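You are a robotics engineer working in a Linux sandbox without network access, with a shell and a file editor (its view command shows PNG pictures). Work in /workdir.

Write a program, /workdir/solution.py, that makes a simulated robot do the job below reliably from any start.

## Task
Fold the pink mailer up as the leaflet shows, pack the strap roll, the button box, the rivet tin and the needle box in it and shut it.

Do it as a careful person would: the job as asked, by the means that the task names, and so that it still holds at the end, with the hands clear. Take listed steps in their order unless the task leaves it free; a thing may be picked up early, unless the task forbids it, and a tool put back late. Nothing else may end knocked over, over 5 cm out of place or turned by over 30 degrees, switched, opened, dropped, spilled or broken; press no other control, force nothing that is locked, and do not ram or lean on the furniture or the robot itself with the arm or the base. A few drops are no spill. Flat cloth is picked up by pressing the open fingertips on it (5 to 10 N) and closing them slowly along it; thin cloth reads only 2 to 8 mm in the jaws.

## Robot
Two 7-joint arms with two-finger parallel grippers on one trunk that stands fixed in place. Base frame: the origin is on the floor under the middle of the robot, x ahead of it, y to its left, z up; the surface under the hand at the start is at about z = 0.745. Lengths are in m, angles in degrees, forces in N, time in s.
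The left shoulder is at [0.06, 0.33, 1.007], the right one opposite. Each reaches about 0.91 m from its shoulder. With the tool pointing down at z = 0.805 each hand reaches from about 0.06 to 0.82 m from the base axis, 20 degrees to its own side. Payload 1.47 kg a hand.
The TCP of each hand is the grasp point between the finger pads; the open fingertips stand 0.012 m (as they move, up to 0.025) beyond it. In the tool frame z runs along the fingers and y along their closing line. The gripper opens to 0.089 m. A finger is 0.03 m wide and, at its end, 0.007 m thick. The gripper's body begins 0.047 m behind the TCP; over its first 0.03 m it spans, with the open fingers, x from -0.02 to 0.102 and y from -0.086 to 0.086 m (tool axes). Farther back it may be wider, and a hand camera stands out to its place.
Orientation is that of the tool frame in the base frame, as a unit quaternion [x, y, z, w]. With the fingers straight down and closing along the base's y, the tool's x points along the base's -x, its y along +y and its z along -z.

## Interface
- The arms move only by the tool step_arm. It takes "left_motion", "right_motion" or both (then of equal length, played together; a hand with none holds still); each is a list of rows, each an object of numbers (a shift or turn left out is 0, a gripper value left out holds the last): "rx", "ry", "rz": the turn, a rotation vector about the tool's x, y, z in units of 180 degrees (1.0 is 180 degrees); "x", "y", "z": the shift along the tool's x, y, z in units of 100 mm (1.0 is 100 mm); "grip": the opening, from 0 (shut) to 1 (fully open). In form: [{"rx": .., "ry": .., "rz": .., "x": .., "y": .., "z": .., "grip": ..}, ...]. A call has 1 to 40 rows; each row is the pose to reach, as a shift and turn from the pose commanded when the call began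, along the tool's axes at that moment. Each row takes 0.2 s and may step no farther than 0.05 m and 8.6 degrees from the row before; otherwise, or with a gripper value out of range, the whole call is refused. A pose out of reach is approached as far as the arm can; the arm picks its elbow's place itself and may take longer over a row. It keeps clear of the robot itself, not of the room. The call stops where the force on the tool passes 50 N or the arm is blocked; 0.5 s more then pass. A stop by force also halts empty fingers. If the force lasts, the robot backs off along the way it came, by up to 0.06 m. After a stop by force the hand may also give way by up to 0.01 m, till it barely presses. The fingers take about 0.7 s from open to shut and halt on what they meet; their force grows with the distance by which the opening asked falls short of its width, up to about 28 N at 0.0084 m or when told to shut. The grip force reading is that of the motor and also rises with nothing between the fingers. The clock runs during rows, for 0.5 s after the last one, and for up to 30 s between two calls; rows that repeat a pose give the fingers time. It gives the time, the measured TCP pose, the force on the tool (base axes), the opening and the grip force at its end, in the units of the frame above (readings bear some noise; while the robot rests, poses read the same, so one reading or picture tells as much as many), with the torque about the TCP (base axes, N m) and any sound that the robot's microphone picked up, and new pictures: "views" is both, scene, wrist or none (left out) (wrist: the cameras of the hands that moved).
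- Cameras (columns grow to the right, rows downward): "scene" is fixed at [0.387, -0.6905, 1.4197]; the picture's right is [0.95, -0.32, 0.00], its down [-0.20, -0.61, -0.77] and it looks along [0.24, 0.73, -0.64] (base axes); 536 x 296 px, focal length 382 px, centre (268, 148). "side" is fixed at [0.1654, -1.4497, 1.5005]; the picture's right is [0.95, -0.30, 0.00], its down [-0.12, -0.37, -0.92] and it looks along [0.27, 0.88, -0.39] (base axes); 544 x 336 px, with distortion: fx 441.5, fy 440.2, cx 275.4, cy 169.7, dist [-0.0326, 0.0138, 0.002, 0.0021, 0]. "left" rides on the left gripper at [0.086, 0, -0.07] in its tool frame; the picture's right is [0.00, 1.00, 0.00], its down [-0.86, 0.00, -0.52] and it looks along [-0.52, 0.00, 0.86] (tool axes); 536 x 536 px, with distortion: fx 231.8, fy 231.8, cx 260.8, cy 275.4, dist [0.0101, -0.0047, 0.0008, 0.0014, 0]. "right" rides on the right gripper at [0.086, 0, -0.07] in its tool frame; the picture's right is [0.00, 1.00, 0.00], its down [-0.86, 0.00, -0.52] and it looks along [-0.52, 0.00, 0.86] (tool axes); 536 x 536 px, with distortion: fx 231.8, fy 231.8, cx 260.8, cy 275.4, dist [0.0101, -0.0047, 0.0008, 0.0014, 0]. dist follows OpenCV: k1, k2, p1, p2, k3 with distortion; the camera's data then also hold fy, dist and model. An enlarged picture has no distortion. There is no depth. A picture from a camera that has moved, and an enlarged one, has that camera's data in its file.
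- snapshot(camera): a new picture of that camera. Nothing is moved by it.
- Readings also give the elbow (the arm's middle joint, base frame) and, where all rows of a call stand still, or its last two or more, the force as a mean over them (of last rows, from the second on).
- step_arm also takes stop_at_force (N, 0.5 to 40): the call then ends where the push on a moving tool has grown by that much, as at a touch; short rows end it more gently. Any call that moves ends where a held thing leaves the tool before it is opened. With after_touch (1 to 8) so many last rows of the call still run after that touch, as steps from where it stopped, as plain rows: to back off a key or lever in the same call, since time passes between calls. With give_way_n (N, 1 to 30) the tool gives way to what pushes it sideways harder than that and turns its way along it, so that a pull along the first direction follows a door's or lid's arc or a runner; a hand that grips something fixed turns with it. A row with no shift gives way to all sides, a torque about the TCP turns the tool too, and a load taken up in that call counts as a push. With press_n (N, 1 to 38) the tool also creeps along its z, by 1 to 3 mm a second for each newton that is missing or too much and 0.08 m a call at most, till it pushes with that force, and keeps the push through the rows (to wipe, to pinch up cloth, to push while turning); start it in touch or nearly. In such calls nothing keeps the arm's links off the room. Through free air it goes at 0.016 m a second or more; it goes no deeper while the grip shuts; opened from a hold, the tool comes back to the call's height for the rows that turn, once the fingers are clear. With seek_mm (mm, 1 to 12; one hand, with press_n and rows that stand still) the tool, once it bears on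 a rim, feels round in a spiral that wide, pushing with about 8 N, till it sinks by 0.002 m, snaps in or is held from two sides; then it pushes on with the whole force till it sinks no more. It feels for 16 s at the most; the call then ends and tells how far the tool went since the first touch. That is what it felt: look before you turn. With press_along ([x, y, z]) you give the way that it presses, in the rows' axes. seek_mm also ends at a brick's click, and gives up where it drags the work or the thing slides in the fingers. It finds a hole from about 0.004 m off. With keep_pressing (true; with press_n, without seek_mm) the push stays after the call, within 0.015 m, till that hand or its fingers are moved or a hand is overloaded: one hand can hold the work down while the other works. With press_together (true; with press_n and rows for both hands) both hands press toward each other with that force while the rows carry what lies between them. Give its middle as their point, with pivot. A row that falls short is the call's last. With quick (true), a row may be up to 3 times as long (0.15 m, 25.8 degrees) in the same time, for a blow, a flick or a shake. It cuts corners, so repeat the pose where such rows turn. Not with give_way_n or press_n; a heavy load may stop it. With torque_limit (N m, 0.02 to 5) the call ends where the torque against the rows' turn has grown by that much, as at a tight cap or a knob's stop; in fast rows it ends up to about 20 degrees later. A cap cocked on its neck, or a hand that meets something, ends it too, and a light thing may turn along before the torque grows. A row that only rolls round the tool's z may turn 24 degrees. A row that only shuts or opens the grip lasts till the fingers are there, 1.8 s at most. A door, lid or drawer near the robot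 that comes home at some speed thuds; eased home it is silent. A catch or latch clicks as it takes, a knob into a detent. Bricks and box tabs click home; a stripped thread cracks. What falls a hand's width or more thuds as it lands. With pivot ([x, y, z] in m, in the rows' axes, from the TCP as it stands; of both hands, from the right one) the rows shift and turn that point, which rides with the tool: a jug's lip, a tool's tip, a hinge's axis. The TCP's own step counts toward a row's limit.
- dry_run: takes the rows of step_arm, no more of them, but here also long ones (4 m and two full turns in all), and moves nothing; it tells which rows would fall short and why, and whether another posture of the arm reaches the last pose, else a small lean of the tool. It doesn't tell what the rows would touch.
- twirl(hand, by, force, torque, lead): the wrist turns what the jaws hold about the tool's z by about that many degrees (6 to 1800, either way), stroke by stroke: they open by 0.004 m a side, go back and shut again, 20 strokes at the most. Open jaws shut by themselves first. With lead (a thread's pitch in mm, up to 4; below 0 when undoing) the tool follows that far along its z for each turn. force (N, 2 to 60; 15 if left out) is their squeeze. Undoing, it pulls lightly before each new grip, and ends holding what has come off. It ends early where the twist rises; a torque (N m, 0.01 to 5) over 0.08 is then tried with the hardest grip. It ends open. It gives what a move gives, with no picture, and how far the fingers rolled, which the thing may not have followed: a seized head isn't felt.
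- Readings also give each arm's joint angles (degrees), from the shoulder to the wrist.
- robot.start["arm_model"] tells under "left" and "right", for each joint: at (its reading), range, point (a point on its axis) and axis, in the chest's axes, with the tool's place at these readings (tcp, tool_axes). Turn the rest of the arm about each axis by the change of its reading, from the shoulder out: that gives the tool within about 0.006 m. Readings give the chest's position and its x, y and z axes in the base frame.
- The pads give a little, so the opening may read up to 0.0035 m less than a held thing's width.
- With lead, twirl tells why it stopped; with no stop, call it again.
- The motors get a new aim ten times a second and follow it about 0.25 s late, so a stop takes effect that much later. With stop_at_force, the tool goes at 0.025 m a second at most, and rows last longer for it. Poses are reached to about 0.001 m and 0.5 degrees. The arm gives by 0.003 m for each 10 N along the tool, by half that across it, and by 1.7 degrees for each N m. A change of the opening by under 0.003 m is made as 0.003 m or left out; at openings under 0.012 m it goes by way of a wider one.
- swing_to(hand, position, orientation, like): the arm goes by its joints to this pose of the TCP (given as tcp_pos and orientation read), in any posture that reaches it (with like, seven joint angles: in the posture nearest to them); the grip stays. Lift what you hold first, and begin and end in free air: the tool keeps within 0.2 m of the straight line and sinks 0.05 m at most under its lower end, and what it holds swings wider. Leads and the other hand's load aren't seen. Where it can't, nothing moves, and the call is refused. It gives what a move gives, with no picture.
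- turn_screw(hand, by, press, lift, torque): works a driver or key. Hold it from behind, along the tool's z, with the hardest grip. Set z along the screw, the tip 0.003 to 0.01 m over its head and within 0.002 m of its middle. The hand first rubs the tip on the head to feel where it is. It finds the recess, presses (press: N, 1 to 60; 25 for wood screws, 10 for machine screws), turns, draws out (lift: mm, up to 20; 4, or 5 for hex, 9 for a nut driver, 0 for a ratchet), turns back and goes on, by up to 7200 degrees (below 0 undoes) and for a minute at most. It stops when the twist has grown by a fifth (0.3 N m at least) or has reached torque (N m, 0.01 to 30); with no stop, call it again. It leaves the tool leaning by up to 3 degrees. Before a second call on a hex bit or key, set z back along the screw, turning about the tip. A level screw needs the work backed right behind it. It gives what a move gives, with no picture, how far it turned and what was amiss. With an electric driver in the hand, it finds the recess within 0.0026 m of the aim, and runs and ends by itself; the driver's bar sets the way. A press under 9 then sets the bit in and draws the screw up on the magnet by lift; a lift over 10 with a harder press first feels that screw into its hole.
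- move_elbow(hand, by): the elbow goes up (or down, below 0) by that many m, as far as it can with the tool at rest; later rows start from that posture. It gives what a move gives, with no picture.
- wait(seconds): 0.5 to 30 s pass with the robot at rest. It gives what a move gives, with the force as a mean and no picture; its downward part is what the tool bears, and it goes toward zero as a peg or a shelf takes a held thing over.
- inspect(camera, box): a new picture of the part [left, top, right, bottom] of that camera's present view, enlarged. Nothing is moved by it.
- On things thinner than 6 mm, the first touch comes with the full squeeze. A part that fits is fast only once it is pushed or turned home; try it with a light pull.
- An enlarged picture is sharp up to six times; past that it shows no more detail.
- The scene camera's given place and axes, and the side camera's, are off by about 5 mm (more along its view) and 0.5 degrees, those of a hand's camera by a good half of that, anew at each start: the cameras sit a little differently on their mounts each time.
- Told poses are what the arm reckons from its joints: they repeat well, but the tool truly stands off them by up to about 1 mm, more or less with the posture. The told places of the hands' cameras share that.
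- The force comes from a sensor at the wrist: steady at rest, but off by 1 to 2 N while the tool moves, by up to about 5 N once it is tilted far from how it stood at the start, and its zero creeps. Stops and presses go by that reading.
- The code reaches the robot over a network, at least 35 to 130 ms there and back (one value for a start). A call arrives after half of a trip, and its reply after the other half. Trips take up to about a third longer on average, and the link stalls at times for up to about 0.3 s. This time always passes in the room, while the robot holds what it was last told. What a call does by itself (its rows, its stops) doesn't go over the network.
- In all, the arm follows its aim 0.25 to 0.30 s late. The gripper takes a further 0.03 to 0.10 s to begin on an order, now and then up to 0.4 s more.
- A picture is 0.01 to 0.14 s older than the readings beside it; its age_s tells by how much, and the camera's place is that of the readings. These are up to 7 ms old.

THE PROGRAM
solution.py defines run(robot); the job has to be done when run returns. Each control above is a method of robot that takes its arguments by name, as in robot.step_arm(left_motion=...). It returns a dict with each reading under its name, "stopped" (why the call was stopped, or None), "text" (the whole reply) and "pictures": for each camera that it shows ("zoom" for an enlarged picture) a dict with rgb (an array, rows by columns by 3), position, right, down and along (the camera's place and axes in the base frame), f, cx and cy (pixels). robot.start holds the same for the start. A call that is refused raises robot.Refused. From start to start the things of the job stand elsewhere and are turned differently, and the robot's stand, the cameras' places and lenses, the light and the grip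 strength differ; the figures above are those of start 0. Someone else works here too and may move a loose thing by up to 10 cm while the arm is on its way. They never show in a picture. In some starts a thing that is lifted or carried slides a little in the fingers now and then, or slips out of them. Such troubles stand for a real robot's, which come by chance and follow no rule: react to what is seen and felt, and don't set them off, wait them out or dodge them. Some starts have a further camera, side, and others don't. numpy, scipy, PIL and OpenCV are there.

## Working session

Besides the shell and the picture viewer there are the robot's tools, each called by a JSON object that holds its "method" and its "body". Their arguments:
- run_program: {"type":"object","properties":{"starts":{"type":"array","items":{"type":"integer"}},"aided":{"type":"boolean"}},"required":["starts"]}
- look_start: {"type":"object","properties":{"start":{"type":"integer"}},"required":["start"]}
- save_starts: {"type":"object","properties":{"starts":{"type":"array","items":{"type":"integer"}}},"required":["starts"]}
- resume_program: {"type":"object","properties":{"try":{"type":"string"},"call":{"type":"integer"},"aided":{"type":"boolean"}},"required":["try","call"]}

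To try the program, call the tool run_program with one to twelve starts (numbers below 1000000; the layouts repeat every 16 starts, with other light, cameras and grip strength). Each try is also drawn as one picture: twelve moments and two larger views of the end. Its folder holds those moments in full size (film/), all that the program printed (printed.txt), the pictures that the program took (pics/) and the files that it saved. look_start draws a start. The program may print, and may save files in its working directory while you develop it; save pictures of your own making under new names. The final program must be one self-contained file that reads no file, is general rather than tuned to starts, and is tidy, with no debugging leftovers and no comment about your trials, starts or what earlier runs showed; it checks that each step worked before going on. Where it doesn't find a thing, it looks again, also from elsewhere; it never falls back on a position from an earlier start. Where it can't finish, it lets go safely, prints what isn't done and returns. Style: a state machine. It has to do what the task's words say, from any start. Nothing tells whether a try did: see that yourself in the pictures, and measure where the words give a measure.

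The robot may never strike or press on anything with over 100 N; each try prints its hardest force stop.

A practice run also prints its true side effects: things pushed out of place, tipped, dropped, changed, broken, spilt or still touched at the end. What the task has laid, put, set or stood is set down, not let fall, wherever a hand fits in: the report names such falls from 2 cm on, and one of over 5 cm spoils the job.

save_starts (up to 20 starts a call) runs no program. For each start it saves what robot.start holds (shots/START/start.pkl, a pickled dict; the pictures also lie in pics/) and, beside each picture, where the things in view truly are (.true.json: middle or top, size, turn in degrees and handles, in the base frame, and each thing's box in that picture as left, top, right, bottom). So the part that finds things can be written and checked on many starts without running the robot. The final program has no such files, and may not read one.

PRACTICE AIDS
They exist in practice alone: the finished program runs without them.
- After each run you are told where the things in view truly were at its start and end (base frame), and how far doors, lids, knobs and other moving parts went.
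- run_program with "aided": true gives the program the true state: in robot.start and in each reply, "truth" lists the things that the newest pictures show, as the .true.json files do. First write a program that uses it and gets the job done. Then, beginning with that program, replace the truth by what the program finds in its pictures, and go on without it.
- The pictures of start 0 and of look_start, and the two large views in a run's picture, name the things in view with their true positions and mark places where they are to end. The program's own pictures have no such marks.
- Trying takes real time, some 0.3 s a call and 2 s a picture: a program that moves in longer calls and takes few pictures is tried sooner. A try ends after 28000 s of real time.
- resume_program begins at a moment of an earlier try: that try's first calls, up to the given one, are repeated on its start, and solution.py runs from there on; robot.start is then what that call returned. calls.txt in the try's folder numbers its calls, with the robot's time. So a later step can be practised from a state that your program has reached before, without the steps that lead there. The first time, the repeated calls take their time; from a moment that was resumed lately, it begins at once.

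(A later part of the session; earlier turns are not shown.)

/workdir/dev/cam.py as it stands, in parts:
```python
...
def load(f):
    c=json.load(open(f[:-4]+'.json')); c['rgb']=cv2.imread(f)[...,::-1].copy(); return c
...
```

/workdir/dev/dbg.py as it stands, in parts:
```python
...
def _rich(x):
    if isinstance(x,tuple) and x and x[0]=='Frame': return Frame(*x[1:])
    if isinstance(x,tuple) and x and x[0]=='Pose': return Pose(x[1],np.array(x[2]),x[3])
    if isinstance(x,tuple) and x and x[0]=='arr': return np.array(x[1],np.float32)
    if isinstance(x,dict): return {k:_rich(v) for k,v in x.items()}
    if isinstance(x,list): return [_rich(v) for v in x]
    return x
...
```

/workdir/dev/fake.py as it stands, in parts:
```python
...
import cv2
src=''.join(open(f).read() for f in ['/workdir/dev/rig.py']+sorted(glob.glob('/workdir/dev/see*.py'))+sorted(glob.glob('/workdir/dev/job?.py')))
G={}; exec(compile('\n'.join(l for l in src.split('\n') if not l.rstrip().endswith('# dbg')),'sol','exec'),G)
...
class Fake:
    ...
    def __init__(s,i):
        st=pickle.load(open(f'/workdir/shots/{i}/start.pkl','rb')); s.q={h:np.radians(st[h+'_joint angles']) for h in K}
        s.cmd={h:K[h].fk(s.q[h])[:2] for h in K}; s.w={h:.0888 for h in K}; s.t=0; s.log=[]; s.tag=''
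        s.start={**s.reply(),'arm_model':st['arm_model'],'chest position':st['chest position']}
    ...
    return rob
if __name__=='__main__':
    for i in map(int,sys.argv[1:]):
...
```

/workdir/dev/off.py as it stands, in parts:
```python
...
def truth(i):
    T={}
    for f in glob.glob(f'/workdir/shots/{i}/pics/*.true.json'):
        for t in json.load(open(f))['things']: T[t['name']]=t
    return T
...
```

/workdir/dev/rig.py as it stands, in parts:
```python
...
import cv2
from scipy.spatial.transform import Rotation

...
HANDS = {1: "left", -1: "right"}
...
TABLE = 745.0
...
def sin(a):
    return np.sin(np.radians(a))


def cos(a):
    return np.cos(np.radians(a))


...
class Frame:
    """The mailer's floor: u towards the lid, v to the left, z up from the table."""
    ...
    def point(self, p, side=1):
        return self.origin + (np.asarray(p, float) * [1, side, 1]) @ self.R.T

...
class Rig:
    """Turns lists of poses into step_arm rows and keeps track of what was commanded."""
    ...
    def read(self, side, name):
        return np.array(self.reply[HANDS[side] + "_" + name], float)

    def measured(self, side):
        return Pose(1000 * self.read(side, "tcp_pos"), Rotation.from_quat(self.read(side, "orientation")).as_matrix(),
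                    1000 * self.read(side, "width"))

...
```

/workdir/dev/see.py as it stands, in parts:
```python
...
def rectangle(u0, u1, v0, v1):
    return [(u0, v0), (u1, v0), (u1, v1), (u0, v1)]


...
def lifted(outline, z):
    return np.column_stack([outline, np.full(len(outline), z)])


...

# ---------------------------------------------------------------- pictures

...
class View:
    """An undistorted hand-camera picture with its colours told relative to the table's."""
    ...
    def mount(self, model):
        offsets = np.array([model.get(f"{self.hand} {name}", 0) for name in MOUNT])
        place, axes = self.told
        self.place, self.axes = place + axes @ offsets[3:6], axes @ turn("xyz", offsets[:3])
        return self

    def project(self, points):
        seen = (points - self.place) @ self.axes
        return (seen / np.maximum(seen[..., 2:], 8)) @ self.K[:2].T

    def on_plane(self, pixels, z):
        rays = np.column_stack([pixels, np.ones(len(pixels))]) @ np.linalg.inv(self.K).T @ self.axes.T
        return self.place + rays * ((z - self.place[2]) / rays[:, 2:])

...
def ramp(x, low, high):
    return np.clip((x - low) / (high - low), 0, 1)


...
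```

View /tmp/m.png

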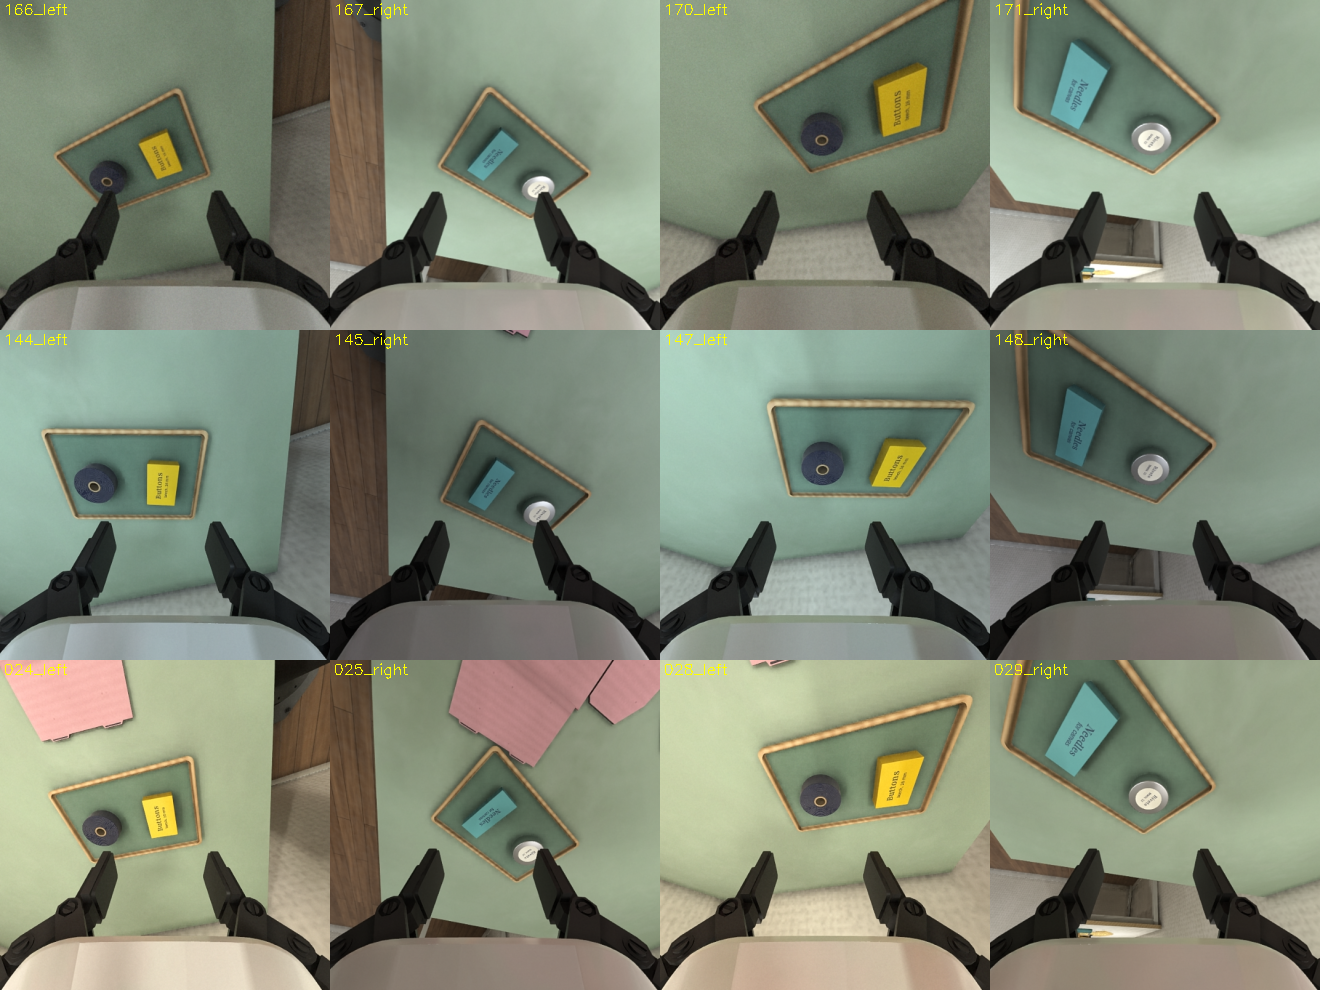

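```bash
cd /workdir; cat > dev/see2.py <<'E'


# ---------------------------------------------------------------- the things to pack

class Item:
    """A flat box or round thing: its size, its colour, and where and how it is set in the mailer."""

    def __init__(self, size, colour, place, lean=0, tilt=0, roll=0):
        self.size, self.colour, self.place = size, colour, place
        self.lean, self.tilt, self.roll = lean, tilt, roll
        self.round = size[0] == size[1]
        self.width = size[0] if roll else size[1]
        outline = [(cos(a), sin(a)) for a in range(0, 360, 10)] if self.round else rectangle(-1, 1, -1, 1)
        self.corners = np.vstack([lifted(np.array(outline) * size[:2] / 2, z) for z in (0, size[2])])


ITEMS = {
    "button box": Item((40, 60, 18), lambda v: (v.blue < -.6) & (v.red - v.blue / 4 < .75) & (v.red + v.blue < -.3), (-22, 37), lean=-6),
    "needle box": Item((30, 75, 17), lambda v: (v.red < -.22) & (v.blue > .03) & (v.light > -1.2), (-15, -36), roll=90),
    "strap roll": Item((52, 52, 20), lambda v: (v.blue > .17) & (v.red > -.1) & (v.blue > v.red + .05) & (v.light < -.4), (30, 33), lean=-4, tilt=18),
    "rivet tin": Item((50, 50, 18), lambda v: (v.blue > .06) & (v.red > .02) & (v.red < .19) & (v.light > -.6), (30, -33), lean=-4, tilt=18),
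}
TRAY = TABLE + 5
ROSE = np.array([(cos(a), sin(a)) for a in range(0, 360, 10)]).T


def match_item(view, item, outline, z):
    """The place at which the item's silhouette best fits an outline in the picture, and by how many mm the two differ."""
    extent, middle = (outline @ ROSE).max(axis=0) + .5, view.on_plane(outline, z + item.size[2] / 2).mean(axis=0)
    gaps = lambda p: (view.project(Frame(*p, z).point(item.corners)) @ ROSE).max(axis=0) - extent
    start = min(([*middle[:2], yaw] for yaw in ([0] if item.round else range(-90, 90, 15))), key=lambda p: np.std(gaps(p)))
    found = least_squares(gaps, start, x_scale=[1, 1, 2], loss="soft_l1", max_nfev=20)
    return Frame(*found.x, z), np.sqrt(np.mean(found.fun ** 2)) * ((middle - view.place) @ view.axes[:, 2]) / view.K[0, 0]


def find_item(views, item, z=TRAY):
    """Place of the item as it stands on a level surface, and how badly it fits (in mm); the place is None if nothing is like it."""
    best = None, 7
    for view in views:
        mask = cv2.morphologyEx((item.colour(view) * view.clear).astype(np.uint8), cv2.MORPH_OPEN, np.ones((3, 3), np.uint8))
        for contour in cv2.findContours(mask, cv2.RETR_EXTERNAL, cv2.CHAIN_APPROX_SIMPLE)[0]:
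            outline = cv2.convexHull(contour)[:, 0].astype(float)
            ground = view.on_plane(outline, z + item.size[2])
            share = cv2.contourArea(ground[:, :2].astype(np.float32)) / (item.size[0] * item.size[1])
            in_reach = np.all((ground[:, 0] > 250) & (ground[:, 0] < 820) & (np.abs(ground[:, 1]) < 700))
            if in_reach and .3 < share < 3 and cv2.contourArea(contour) > .6 * cv2.contourArea(cv2.convexHull(contour)):
                best = min(best, match_item(view, item, outline, z), key=lambda found: found[1])
    return best
E
sed -i 's/^from scipy.spatial.transform import Rotation/from scipy.optimize import least_squares\nfrom scipy.spatial.transform import Rotation/' dev/rig.py
cat > dev/t7.py <<'E'
import sys,pickle,json,glob,time
exec(''.join(open('/workdir/dev/'+f).read() for f in('rig.py','see.py','see2.py')))
class Job:
    view=None
exec(open('/workdir/dev/dbg.py').read())
def rep(views,T):
    o=''
    for n,it in ITEMS.items():
        f,e=find_item(views,it)
        if f is None: o+=' | %-22s'%'-'; continue
        t=T[n]; d=f.origin[:2]-1000*np.array(t['centre'][:2]); dy=0 if it.round else (f.yaw-t['yaw'])%180-90
        o+=' | %5.1f %5.1f y%5.1f e%.1f'%(*d,dy,e)
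    return o
def truth(i):
    T={}
    for f in glob.glob(f'/workdir/shots/{i}/pics/*.true.json'):
        t=json.load(open(f)); T.update({x['name']:x for x in (t if isinstance(t,list) else t['things'])})
    return T
if __name__=='__main__':
  for r in (5,6,14):
    out,model,tables=pickle.load(open(f'/workdir/runs/052_start{r}/close.pkl','rb')); tables=_rich(tables)
    for s,p,tool,tr in out:
        t0=time.time(); v=View(HANDS[s],p,_rich(tool),tables[HANDS[s]]).mount(model)
        print(r,s,rep([v],truth(r)),'%.2f'%(time.time()-t0))
  for i in range(16):
    st=pickle.load(open(f'/workdir/shots/{i}/start.pkl','rb'))
    class R: start=st
    rig=Rig(R); vs=[View(HANDS[s],st['pictures'][HANDS[s]],rig.measured(s)) for s in HANDS]
    print('%2d'%i,rep(vs,truth(i)))
E
python3 dev/t7.py
```

```text
5 1  |   0.3   0.9 y -0.0 e1.2 | -                      |   1.9   2.0 y  0.0 e2.0 | -                      0.02
5 -1  | -                      |   2.0  -0.7 y -0.1 e1.0 | -                      | -                      0.01
5 1  |   0.9   1.1 y  2.2 e1.2 | -                      |   1.1   2.3 y  0.0 e1.5 | -                      0.02
5 -1  | -                      |   1.8  -1.4 y  0.7 e0.7 | -                      | -                      0.01
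6 1  |   0.4   0.8 y -0.2 e1.7 | -                      |   2.1   1.3 y  0.0 e2.6 | -                      0.02
6 -1  | -                      |  -1.9  -2.7 y  0.6 e0.9 | -                      |   4.5  -8.5 y  0.0 e6.9 0.02
6 1  |   1.2   0.8 y  2.0 e1.4 | -                      |   1.6   1.8 y  0.0 e2.1 | -                      0.02
6 -1  | -                      |  -2.1  -2.7 y  1.2 e0.6 | -                      |   1.4  -8.7 y  0.0 e3.1 0.01
14 1  |   0.8   1.3 y  0.0 e1.4 | -                      |   0.9   0.8 y  0.0 e3.2 | -                      0.02
14 -1  | -                      |   2.9  -1.4 y -0.6 e1.0 | -                      | -                      0.01
14 1  |   1.0   1.0 y  0.5 e1.2 | -                      |   0.6   1.1 y  0.0 e1.7 | -                      0.02
14 -1  | -                      |   2.4  -1.7 y  0.3 e0.7 | -                      |   4.4  -6.8 y  0.0 e3.2 0.01
 0  |  -3.4  -5.0 y -2.7 e3.5 |  -1.4  -1.1 y  0.4 e1.4 | -                      |   3.2  -2.6 y  0.0 e3.2
 1  |   2.7  -1.4 y -0.1 e2.0 |   1.7  -5.5 y  0.8 e1.5 |   3.1   0.6 y  0.0 e2.0 |   3.9  -5.8 y  0.0 e1.8
 2  |  -3.4   0.5 y  0.8 e1.4 |  -0.9   2.3 y -0.4 e1.5 |  -1.6   0.9 y  0.0 e1.8 |   2.8   0.1 y  0.0 e2.7
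 3  |   4.6   0.8 y -1.3 e2.0 |  -1.7   0.8 y -1.0 e1.2 |   5.7   2.1 y  0.0 e2.5 |   1.0  -0.1 y  0.0 e2.7
 4  |  -3.4  -6.0 y -9.2 e6.5 |  -3.0  -2.7 y -0.9 e1.3 |  -4.4  -5.7 y  0.0 e4.1 |   1.3  -2.4 y  0.0 e5.7
 5  | -                      |   1.5   3.2 y  2.9 e1.9 | -                      | -                     
 6  |   1.4  -0.9 y -1.5 e2.7 |  -2.3  -0.5 y  0.7 e1.9 |   1.2   1.1 y  0.0 e3.4 | -                     
 7  |   2.5   1.5 y  0.6 e2.0 |   4.4   0.7 y -0.1 e1.0 |   0.4  16.0 y  0.0 e4.9 |  10.6  -0.2 y  0.0 e2.3
 8  |  -3.3   1.5 y -3.4 e1.8 |  -1.1  -2.4 y -1.1 e0.9 |  -1.3   2.0 y  0.0 e2.4 |   2.9  -3.4 y  0.0 e1.6
 9  |  -1.7  -2.3 y -1.9 e2.5 |  -2.2   0.3 y  1.5 e1.5 |  -0.2  -0.9 y  0.0 e3.6 |   1.2  -0.1 y  0.0 e3.1
10  |  -0.9   2.3 y -0.1 e2.0 |  -2.4  -3.7 y -0.9 e0.6 |   1.8   2.4 y  0.0 e2.4 |   2.2  -4.4 y  0.0 e1.9
11  |  -0.7  -0.2 y -0.1 e2.7 |   4.1  -1.0 y -0.5 e1.0 |   7.3  10.8 y  0.0 e2.7 |   9.4  -3.4 y  0.0 e3.3
12  |  -2.6   0.8 y -0.0 e1.1 |   1.2   2.2 y  0.6 e1.2 |  -0.4   1.7 y  0.0 e1.5 |   5.0  -2.1 y  0.0 e3.3
13  |   0.8   1.3 y -0.7 e2.5 |   4.6  -4.6 y -0.4 e1.0 |   2.4   1.3 y  0.0 e4.6 |  10.9  -8.3 y  0.0 e4.8
14  |   1.5   4.5 y -3.0 e2.1 |   0.2  -2.4 y  0.5 e1.4 |   3.6   3.6 y  0.0 e3.2 | -                     
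15  |  -1.7   2.5 y -8.0 e3.6 |  -1.6   7.1 y  2.5 e1.9 |   1.0  -4.1 y  0.0 e3.5 | -                     
```

```bash
cd /workdir; cat > dev/t8.py <<'E'
import sys; sys.path.insert(0,'/workdir/dev')
from t7 import *
import t7
rows=[]
for r in (5,6,14):
    out,model,tables=pickle.load(open(f'/workdir/runs/052_start{r}/close.pkl','rb')); tables=t7._rich(tables)
    for k,n in ((3,'rivet tin'),(2,'strap roll')):
        s,p,tool,tr=out[k]
        v=View(HANDS[s],p,t7._rich(tool),tables[HANDS[s]]).mount(model); t=truth(r)[n]
        c=v.project(1000*np.array(t['centre'])).astype(int); sl=np.s_[c[1]-50:c[1]+50,c[0]-50:c[0]+50]
        im=v.rgb[...,::-1].copy(); hull=cv2.convexHull(v.project(Frame(*1000*np.array(t['centre'][:2]),0,TRAY).point(ITEMS[n].corners)).round().astype(np.int32))
        g=lambda a,lo,hi: cv2.applyColorMap((255*ramp(a,lo,hi)).astype(np.uint8),cv2.COLORMAP_JET)
        L=[im,g(v.red,-.2,.3),g(v.blue,-.2,.3),g(v.light,-1.5,.5),g(ITEMS[n].colour(v)*1.,0,1),g(v.pink,0,1)]
        for l in L[1:]: cv2.polylines(l,[hull],True,(0,0,0),1)
        rows.append(np.hstack([cv2.resize(l[sl],None,fx=1.7,fy=1.7) for l in L]))
cv2.imwrite('/tmp/m.png',np.vstack(rows))
E
python3 dev/t8.py
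```

```text
(no output)
```

View /tmp/m.png

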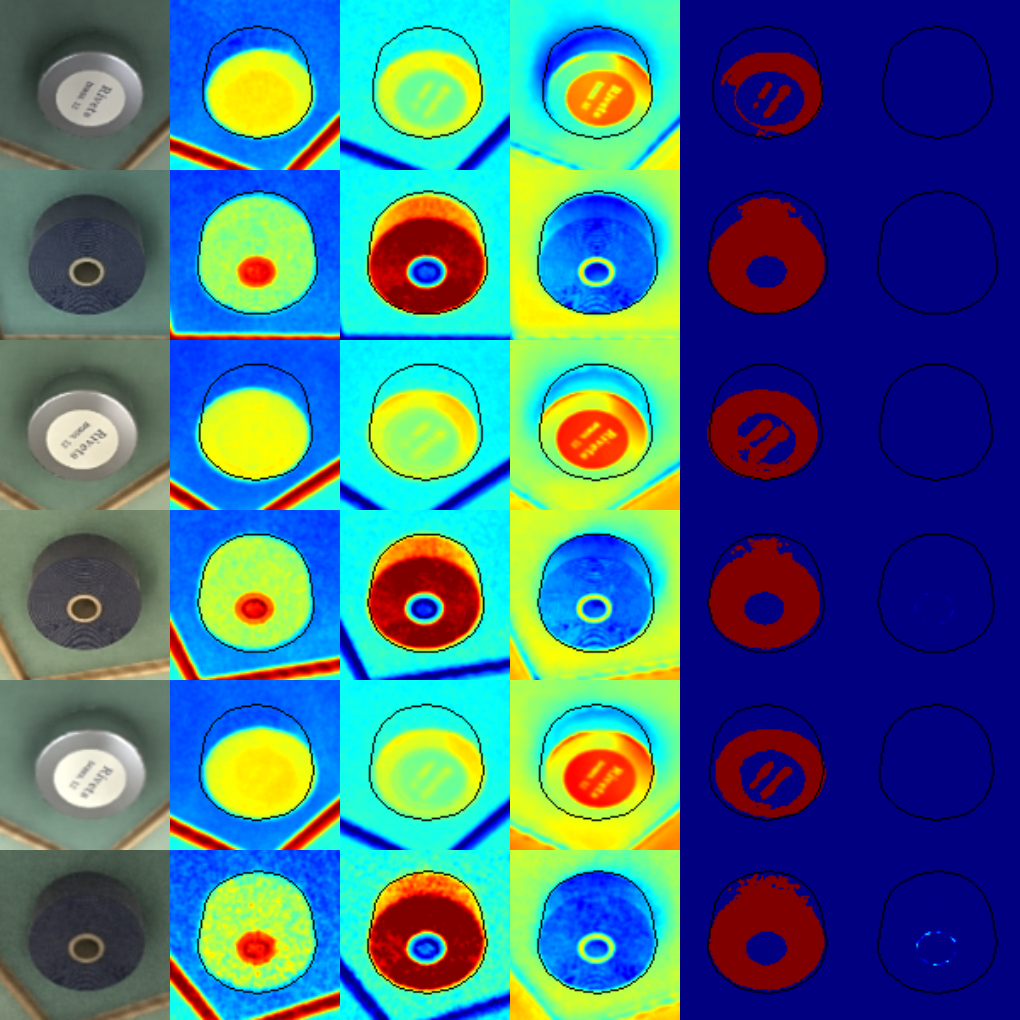

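```bash
cd /workdir; python3 - <<'E'
s=open('dev/see2.py').read()
s=s.replace("def __init__(self, size, colour, place, lean=0, tilt=0, roll=0):","def __init__(self, size, colour, place, lean=0, tilt=0, roll=0, shiny=False):")
s=s.replace("for z in (0, size[2])])","for z in (size[2] if shiny else 0, size[2])])")
s=s.replace("(v.blue > .17) & (v.red > -.1) & (v.blue > v.red + .05) & (v.light < -.4), (30, 33)","(v.blue > .11) & (v.red > -.05) & (v.blue > v.red + .07) & (v.light < -.4), (30, 33)")
s=s.replace("(v.blue > .06) & (v.red > .02) & (v.red < .19) & (v.light > -.6), (30, -33), lean=-4, tilt=18)","(np.abs(v.red - .12) < .09) & (np.abs(v.blue - .095) < .095) & (v.light > -1.2), (30, -33), lean=-4, tilt=18, shiny=True)")
open('dev/see2.py','w').write(s)
E
python3 dev/t7.py
```

```text
5 1  |   0.3   0.9 y -0.0 e1.2 | -                      |   0.7   1.2 y  0.0 e0.8 | -                      0.02
5 -1  | -                      |   2.0  -0.7 y -0.1 e1.0 | -                      |  -0.2   1.6 y  0.0 e2.2 0.02
5 1  |   0.9   1.1 y  2.2 e1.2 | -                      |   0.8   1.3 y  0.0 e0.5 | -                      0.02
5 -1  | -                      |   1.8  -1.4 y  0.7 e0.7 | -                      |   1.7   0.4 y  0.0 e0.3 0.02
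6 1  |   0.4   0.8 y -0.2 e1.7 | -                      |   1.0   0.2 y  0.0 e1.7 | -                      0.02
6 -1  | -                      |  -1.9  -2.7 y  0.6 e0.9 | -                      |  -2.3  -1.1 y  0.0 e3.8 0.02
6 1  |   1.2   0.8 y  2.0 e1.4 | -                      |   1.0  -0.0 y  0.0 e0.8 | -                      0.02
6 -1  | -                      |  -2.1  -2.7 y  1.2 e0.6 | -                      |  -1.0  -1.4 y  0.0 e0.2 0.02
14 1  |   0.8   1.3 y  0.0 e1.4 | -                      |  -0.1  -0.2 y  0.0 e2.3 | -                      0.02
14 -1  | -                      |   2.9  -1.4 y -0.6 e1.0 | -                      | -                      0.01
14 1  |   1.0   1.0 y  0.5 e1.2 | -                      |   0.2  -0.3 y  0.0 e0.5 | -                      0.02
14 -1  | -                      |   2.4  -1.7 y  0.3 e0.7 | -                      |   1.8   0.9 y  0.0 e0.2 0.02
 0  |  -3.4  -5.0 y -2.7 e3.5 |  -1.4  -1.1 y  0.4 e1.4 | -                      |  -3.7   0.4 y  0.0 e1.0
 1  |   2.7  -1.4 y -0.1 e2.0 |   1.7  -5.5 y  0.8 e1.5 |   2.6   0.2 y  0.0 e0.7 |   0.2  -2.7 y  0.0 e1.3
 2  |  -3.4   0.5 y  0.8 e1.4 |  -0.9   2.3 y -0.4 e1.5 |  -2.4  -0.0 y  0.0 e0.7 |  -2.6   3.2 y  0.0 e1.0
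 3  |   4.6   0.8 y -1.3 e2.0 |  -1.7   0.8 y -1.0 e1.2 |   4.5   1.6 y  0.0 e0.8 |  -4.4   2.7 y  0.0 e0.7
 4  |  -3.4  -6.0 y -9.2 e6.5 |  -3.0  -2.7 y -0.9 e1.3 |  -5.5  -5.6 y  0.0 e2.0 |  -6.4   1.3 y  0.0 e3.2
 5  | -                      |   1.5   3.2 y  2.9 e1.9 | -                      | -                     
 6  |   1.4  -0.9 y -1.5 e2.7 |  -2.3  -0.5 y  0.7 e1.9 |   0.4   1.0 y  0.0 e1.7 | -                     
 7  |   2.5   1.5 y  0.6 e2.0 |   4.4   0.7 y -0.1 e1.0 |  -0.5  16.5 y  0.0 e3.5 |   4.4   2.9 y  0.0 e1.8
 8  |  -3.3   1.5 y -3.4 e1.8 |  -1.1  -2.4 y -1.1 e0.9 |  -1.7   1.8 y  0.0 e0.8 |  -1.5  -1.7 y  0.0 e1.6
 9  |  -1.7  -2.3 y -1.9 e2.5 |  -2.2   0.3 y  1.5 e1.5 |  -1.3  -1.3 y  0.0 e2.0 |  -5.2   2.6 y  0.0 e0.8
10  |  -0.9   2.3 y -0.1 e2.0 |  -2.4  -3.7 y -0.9 e0.6 |   1.4   2.2 y  0.0 e0.9 |   0.2  -5.5 y  0.0 e0.9
11  |  -0.7  -0.2 y -0.1 e2.7 |   4.1  -1.0 y -0.5 e1.0 |   6.9  11.0 y  0.0 e1.3 |   2.6   1.4 y  0.0 e1.3
12  |  -2.6   0.8 y -0.0 e1.1 |   1.2   2.2 y  0.6 e1.2 |  -1.3   1.1 y  0.0 e0.7 |  -0.9   2.7 y  0.0 e0.6
13  |   0.8   1.3 y -0.7 e2.5 |   4.6  -4.6 y -0.4 e1.0 |   0.8   1.0 y  0.0 e3.3 |   2.8  -3.2 y  0.0 e1.5
14  |   1.5   4.5 y -3.0 e2.1 |   0.2  -2.4 y  0.5 e1.4 |   2.6   3.4 y  0.0 e1.7 | -                     
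15  |  -1.7   2.5 y -8.0 e3.6 |  -1.6   7.1 y  2.5 e1.9 |   0.3  -4.0 y  0.0 e1.8 | -                     
```

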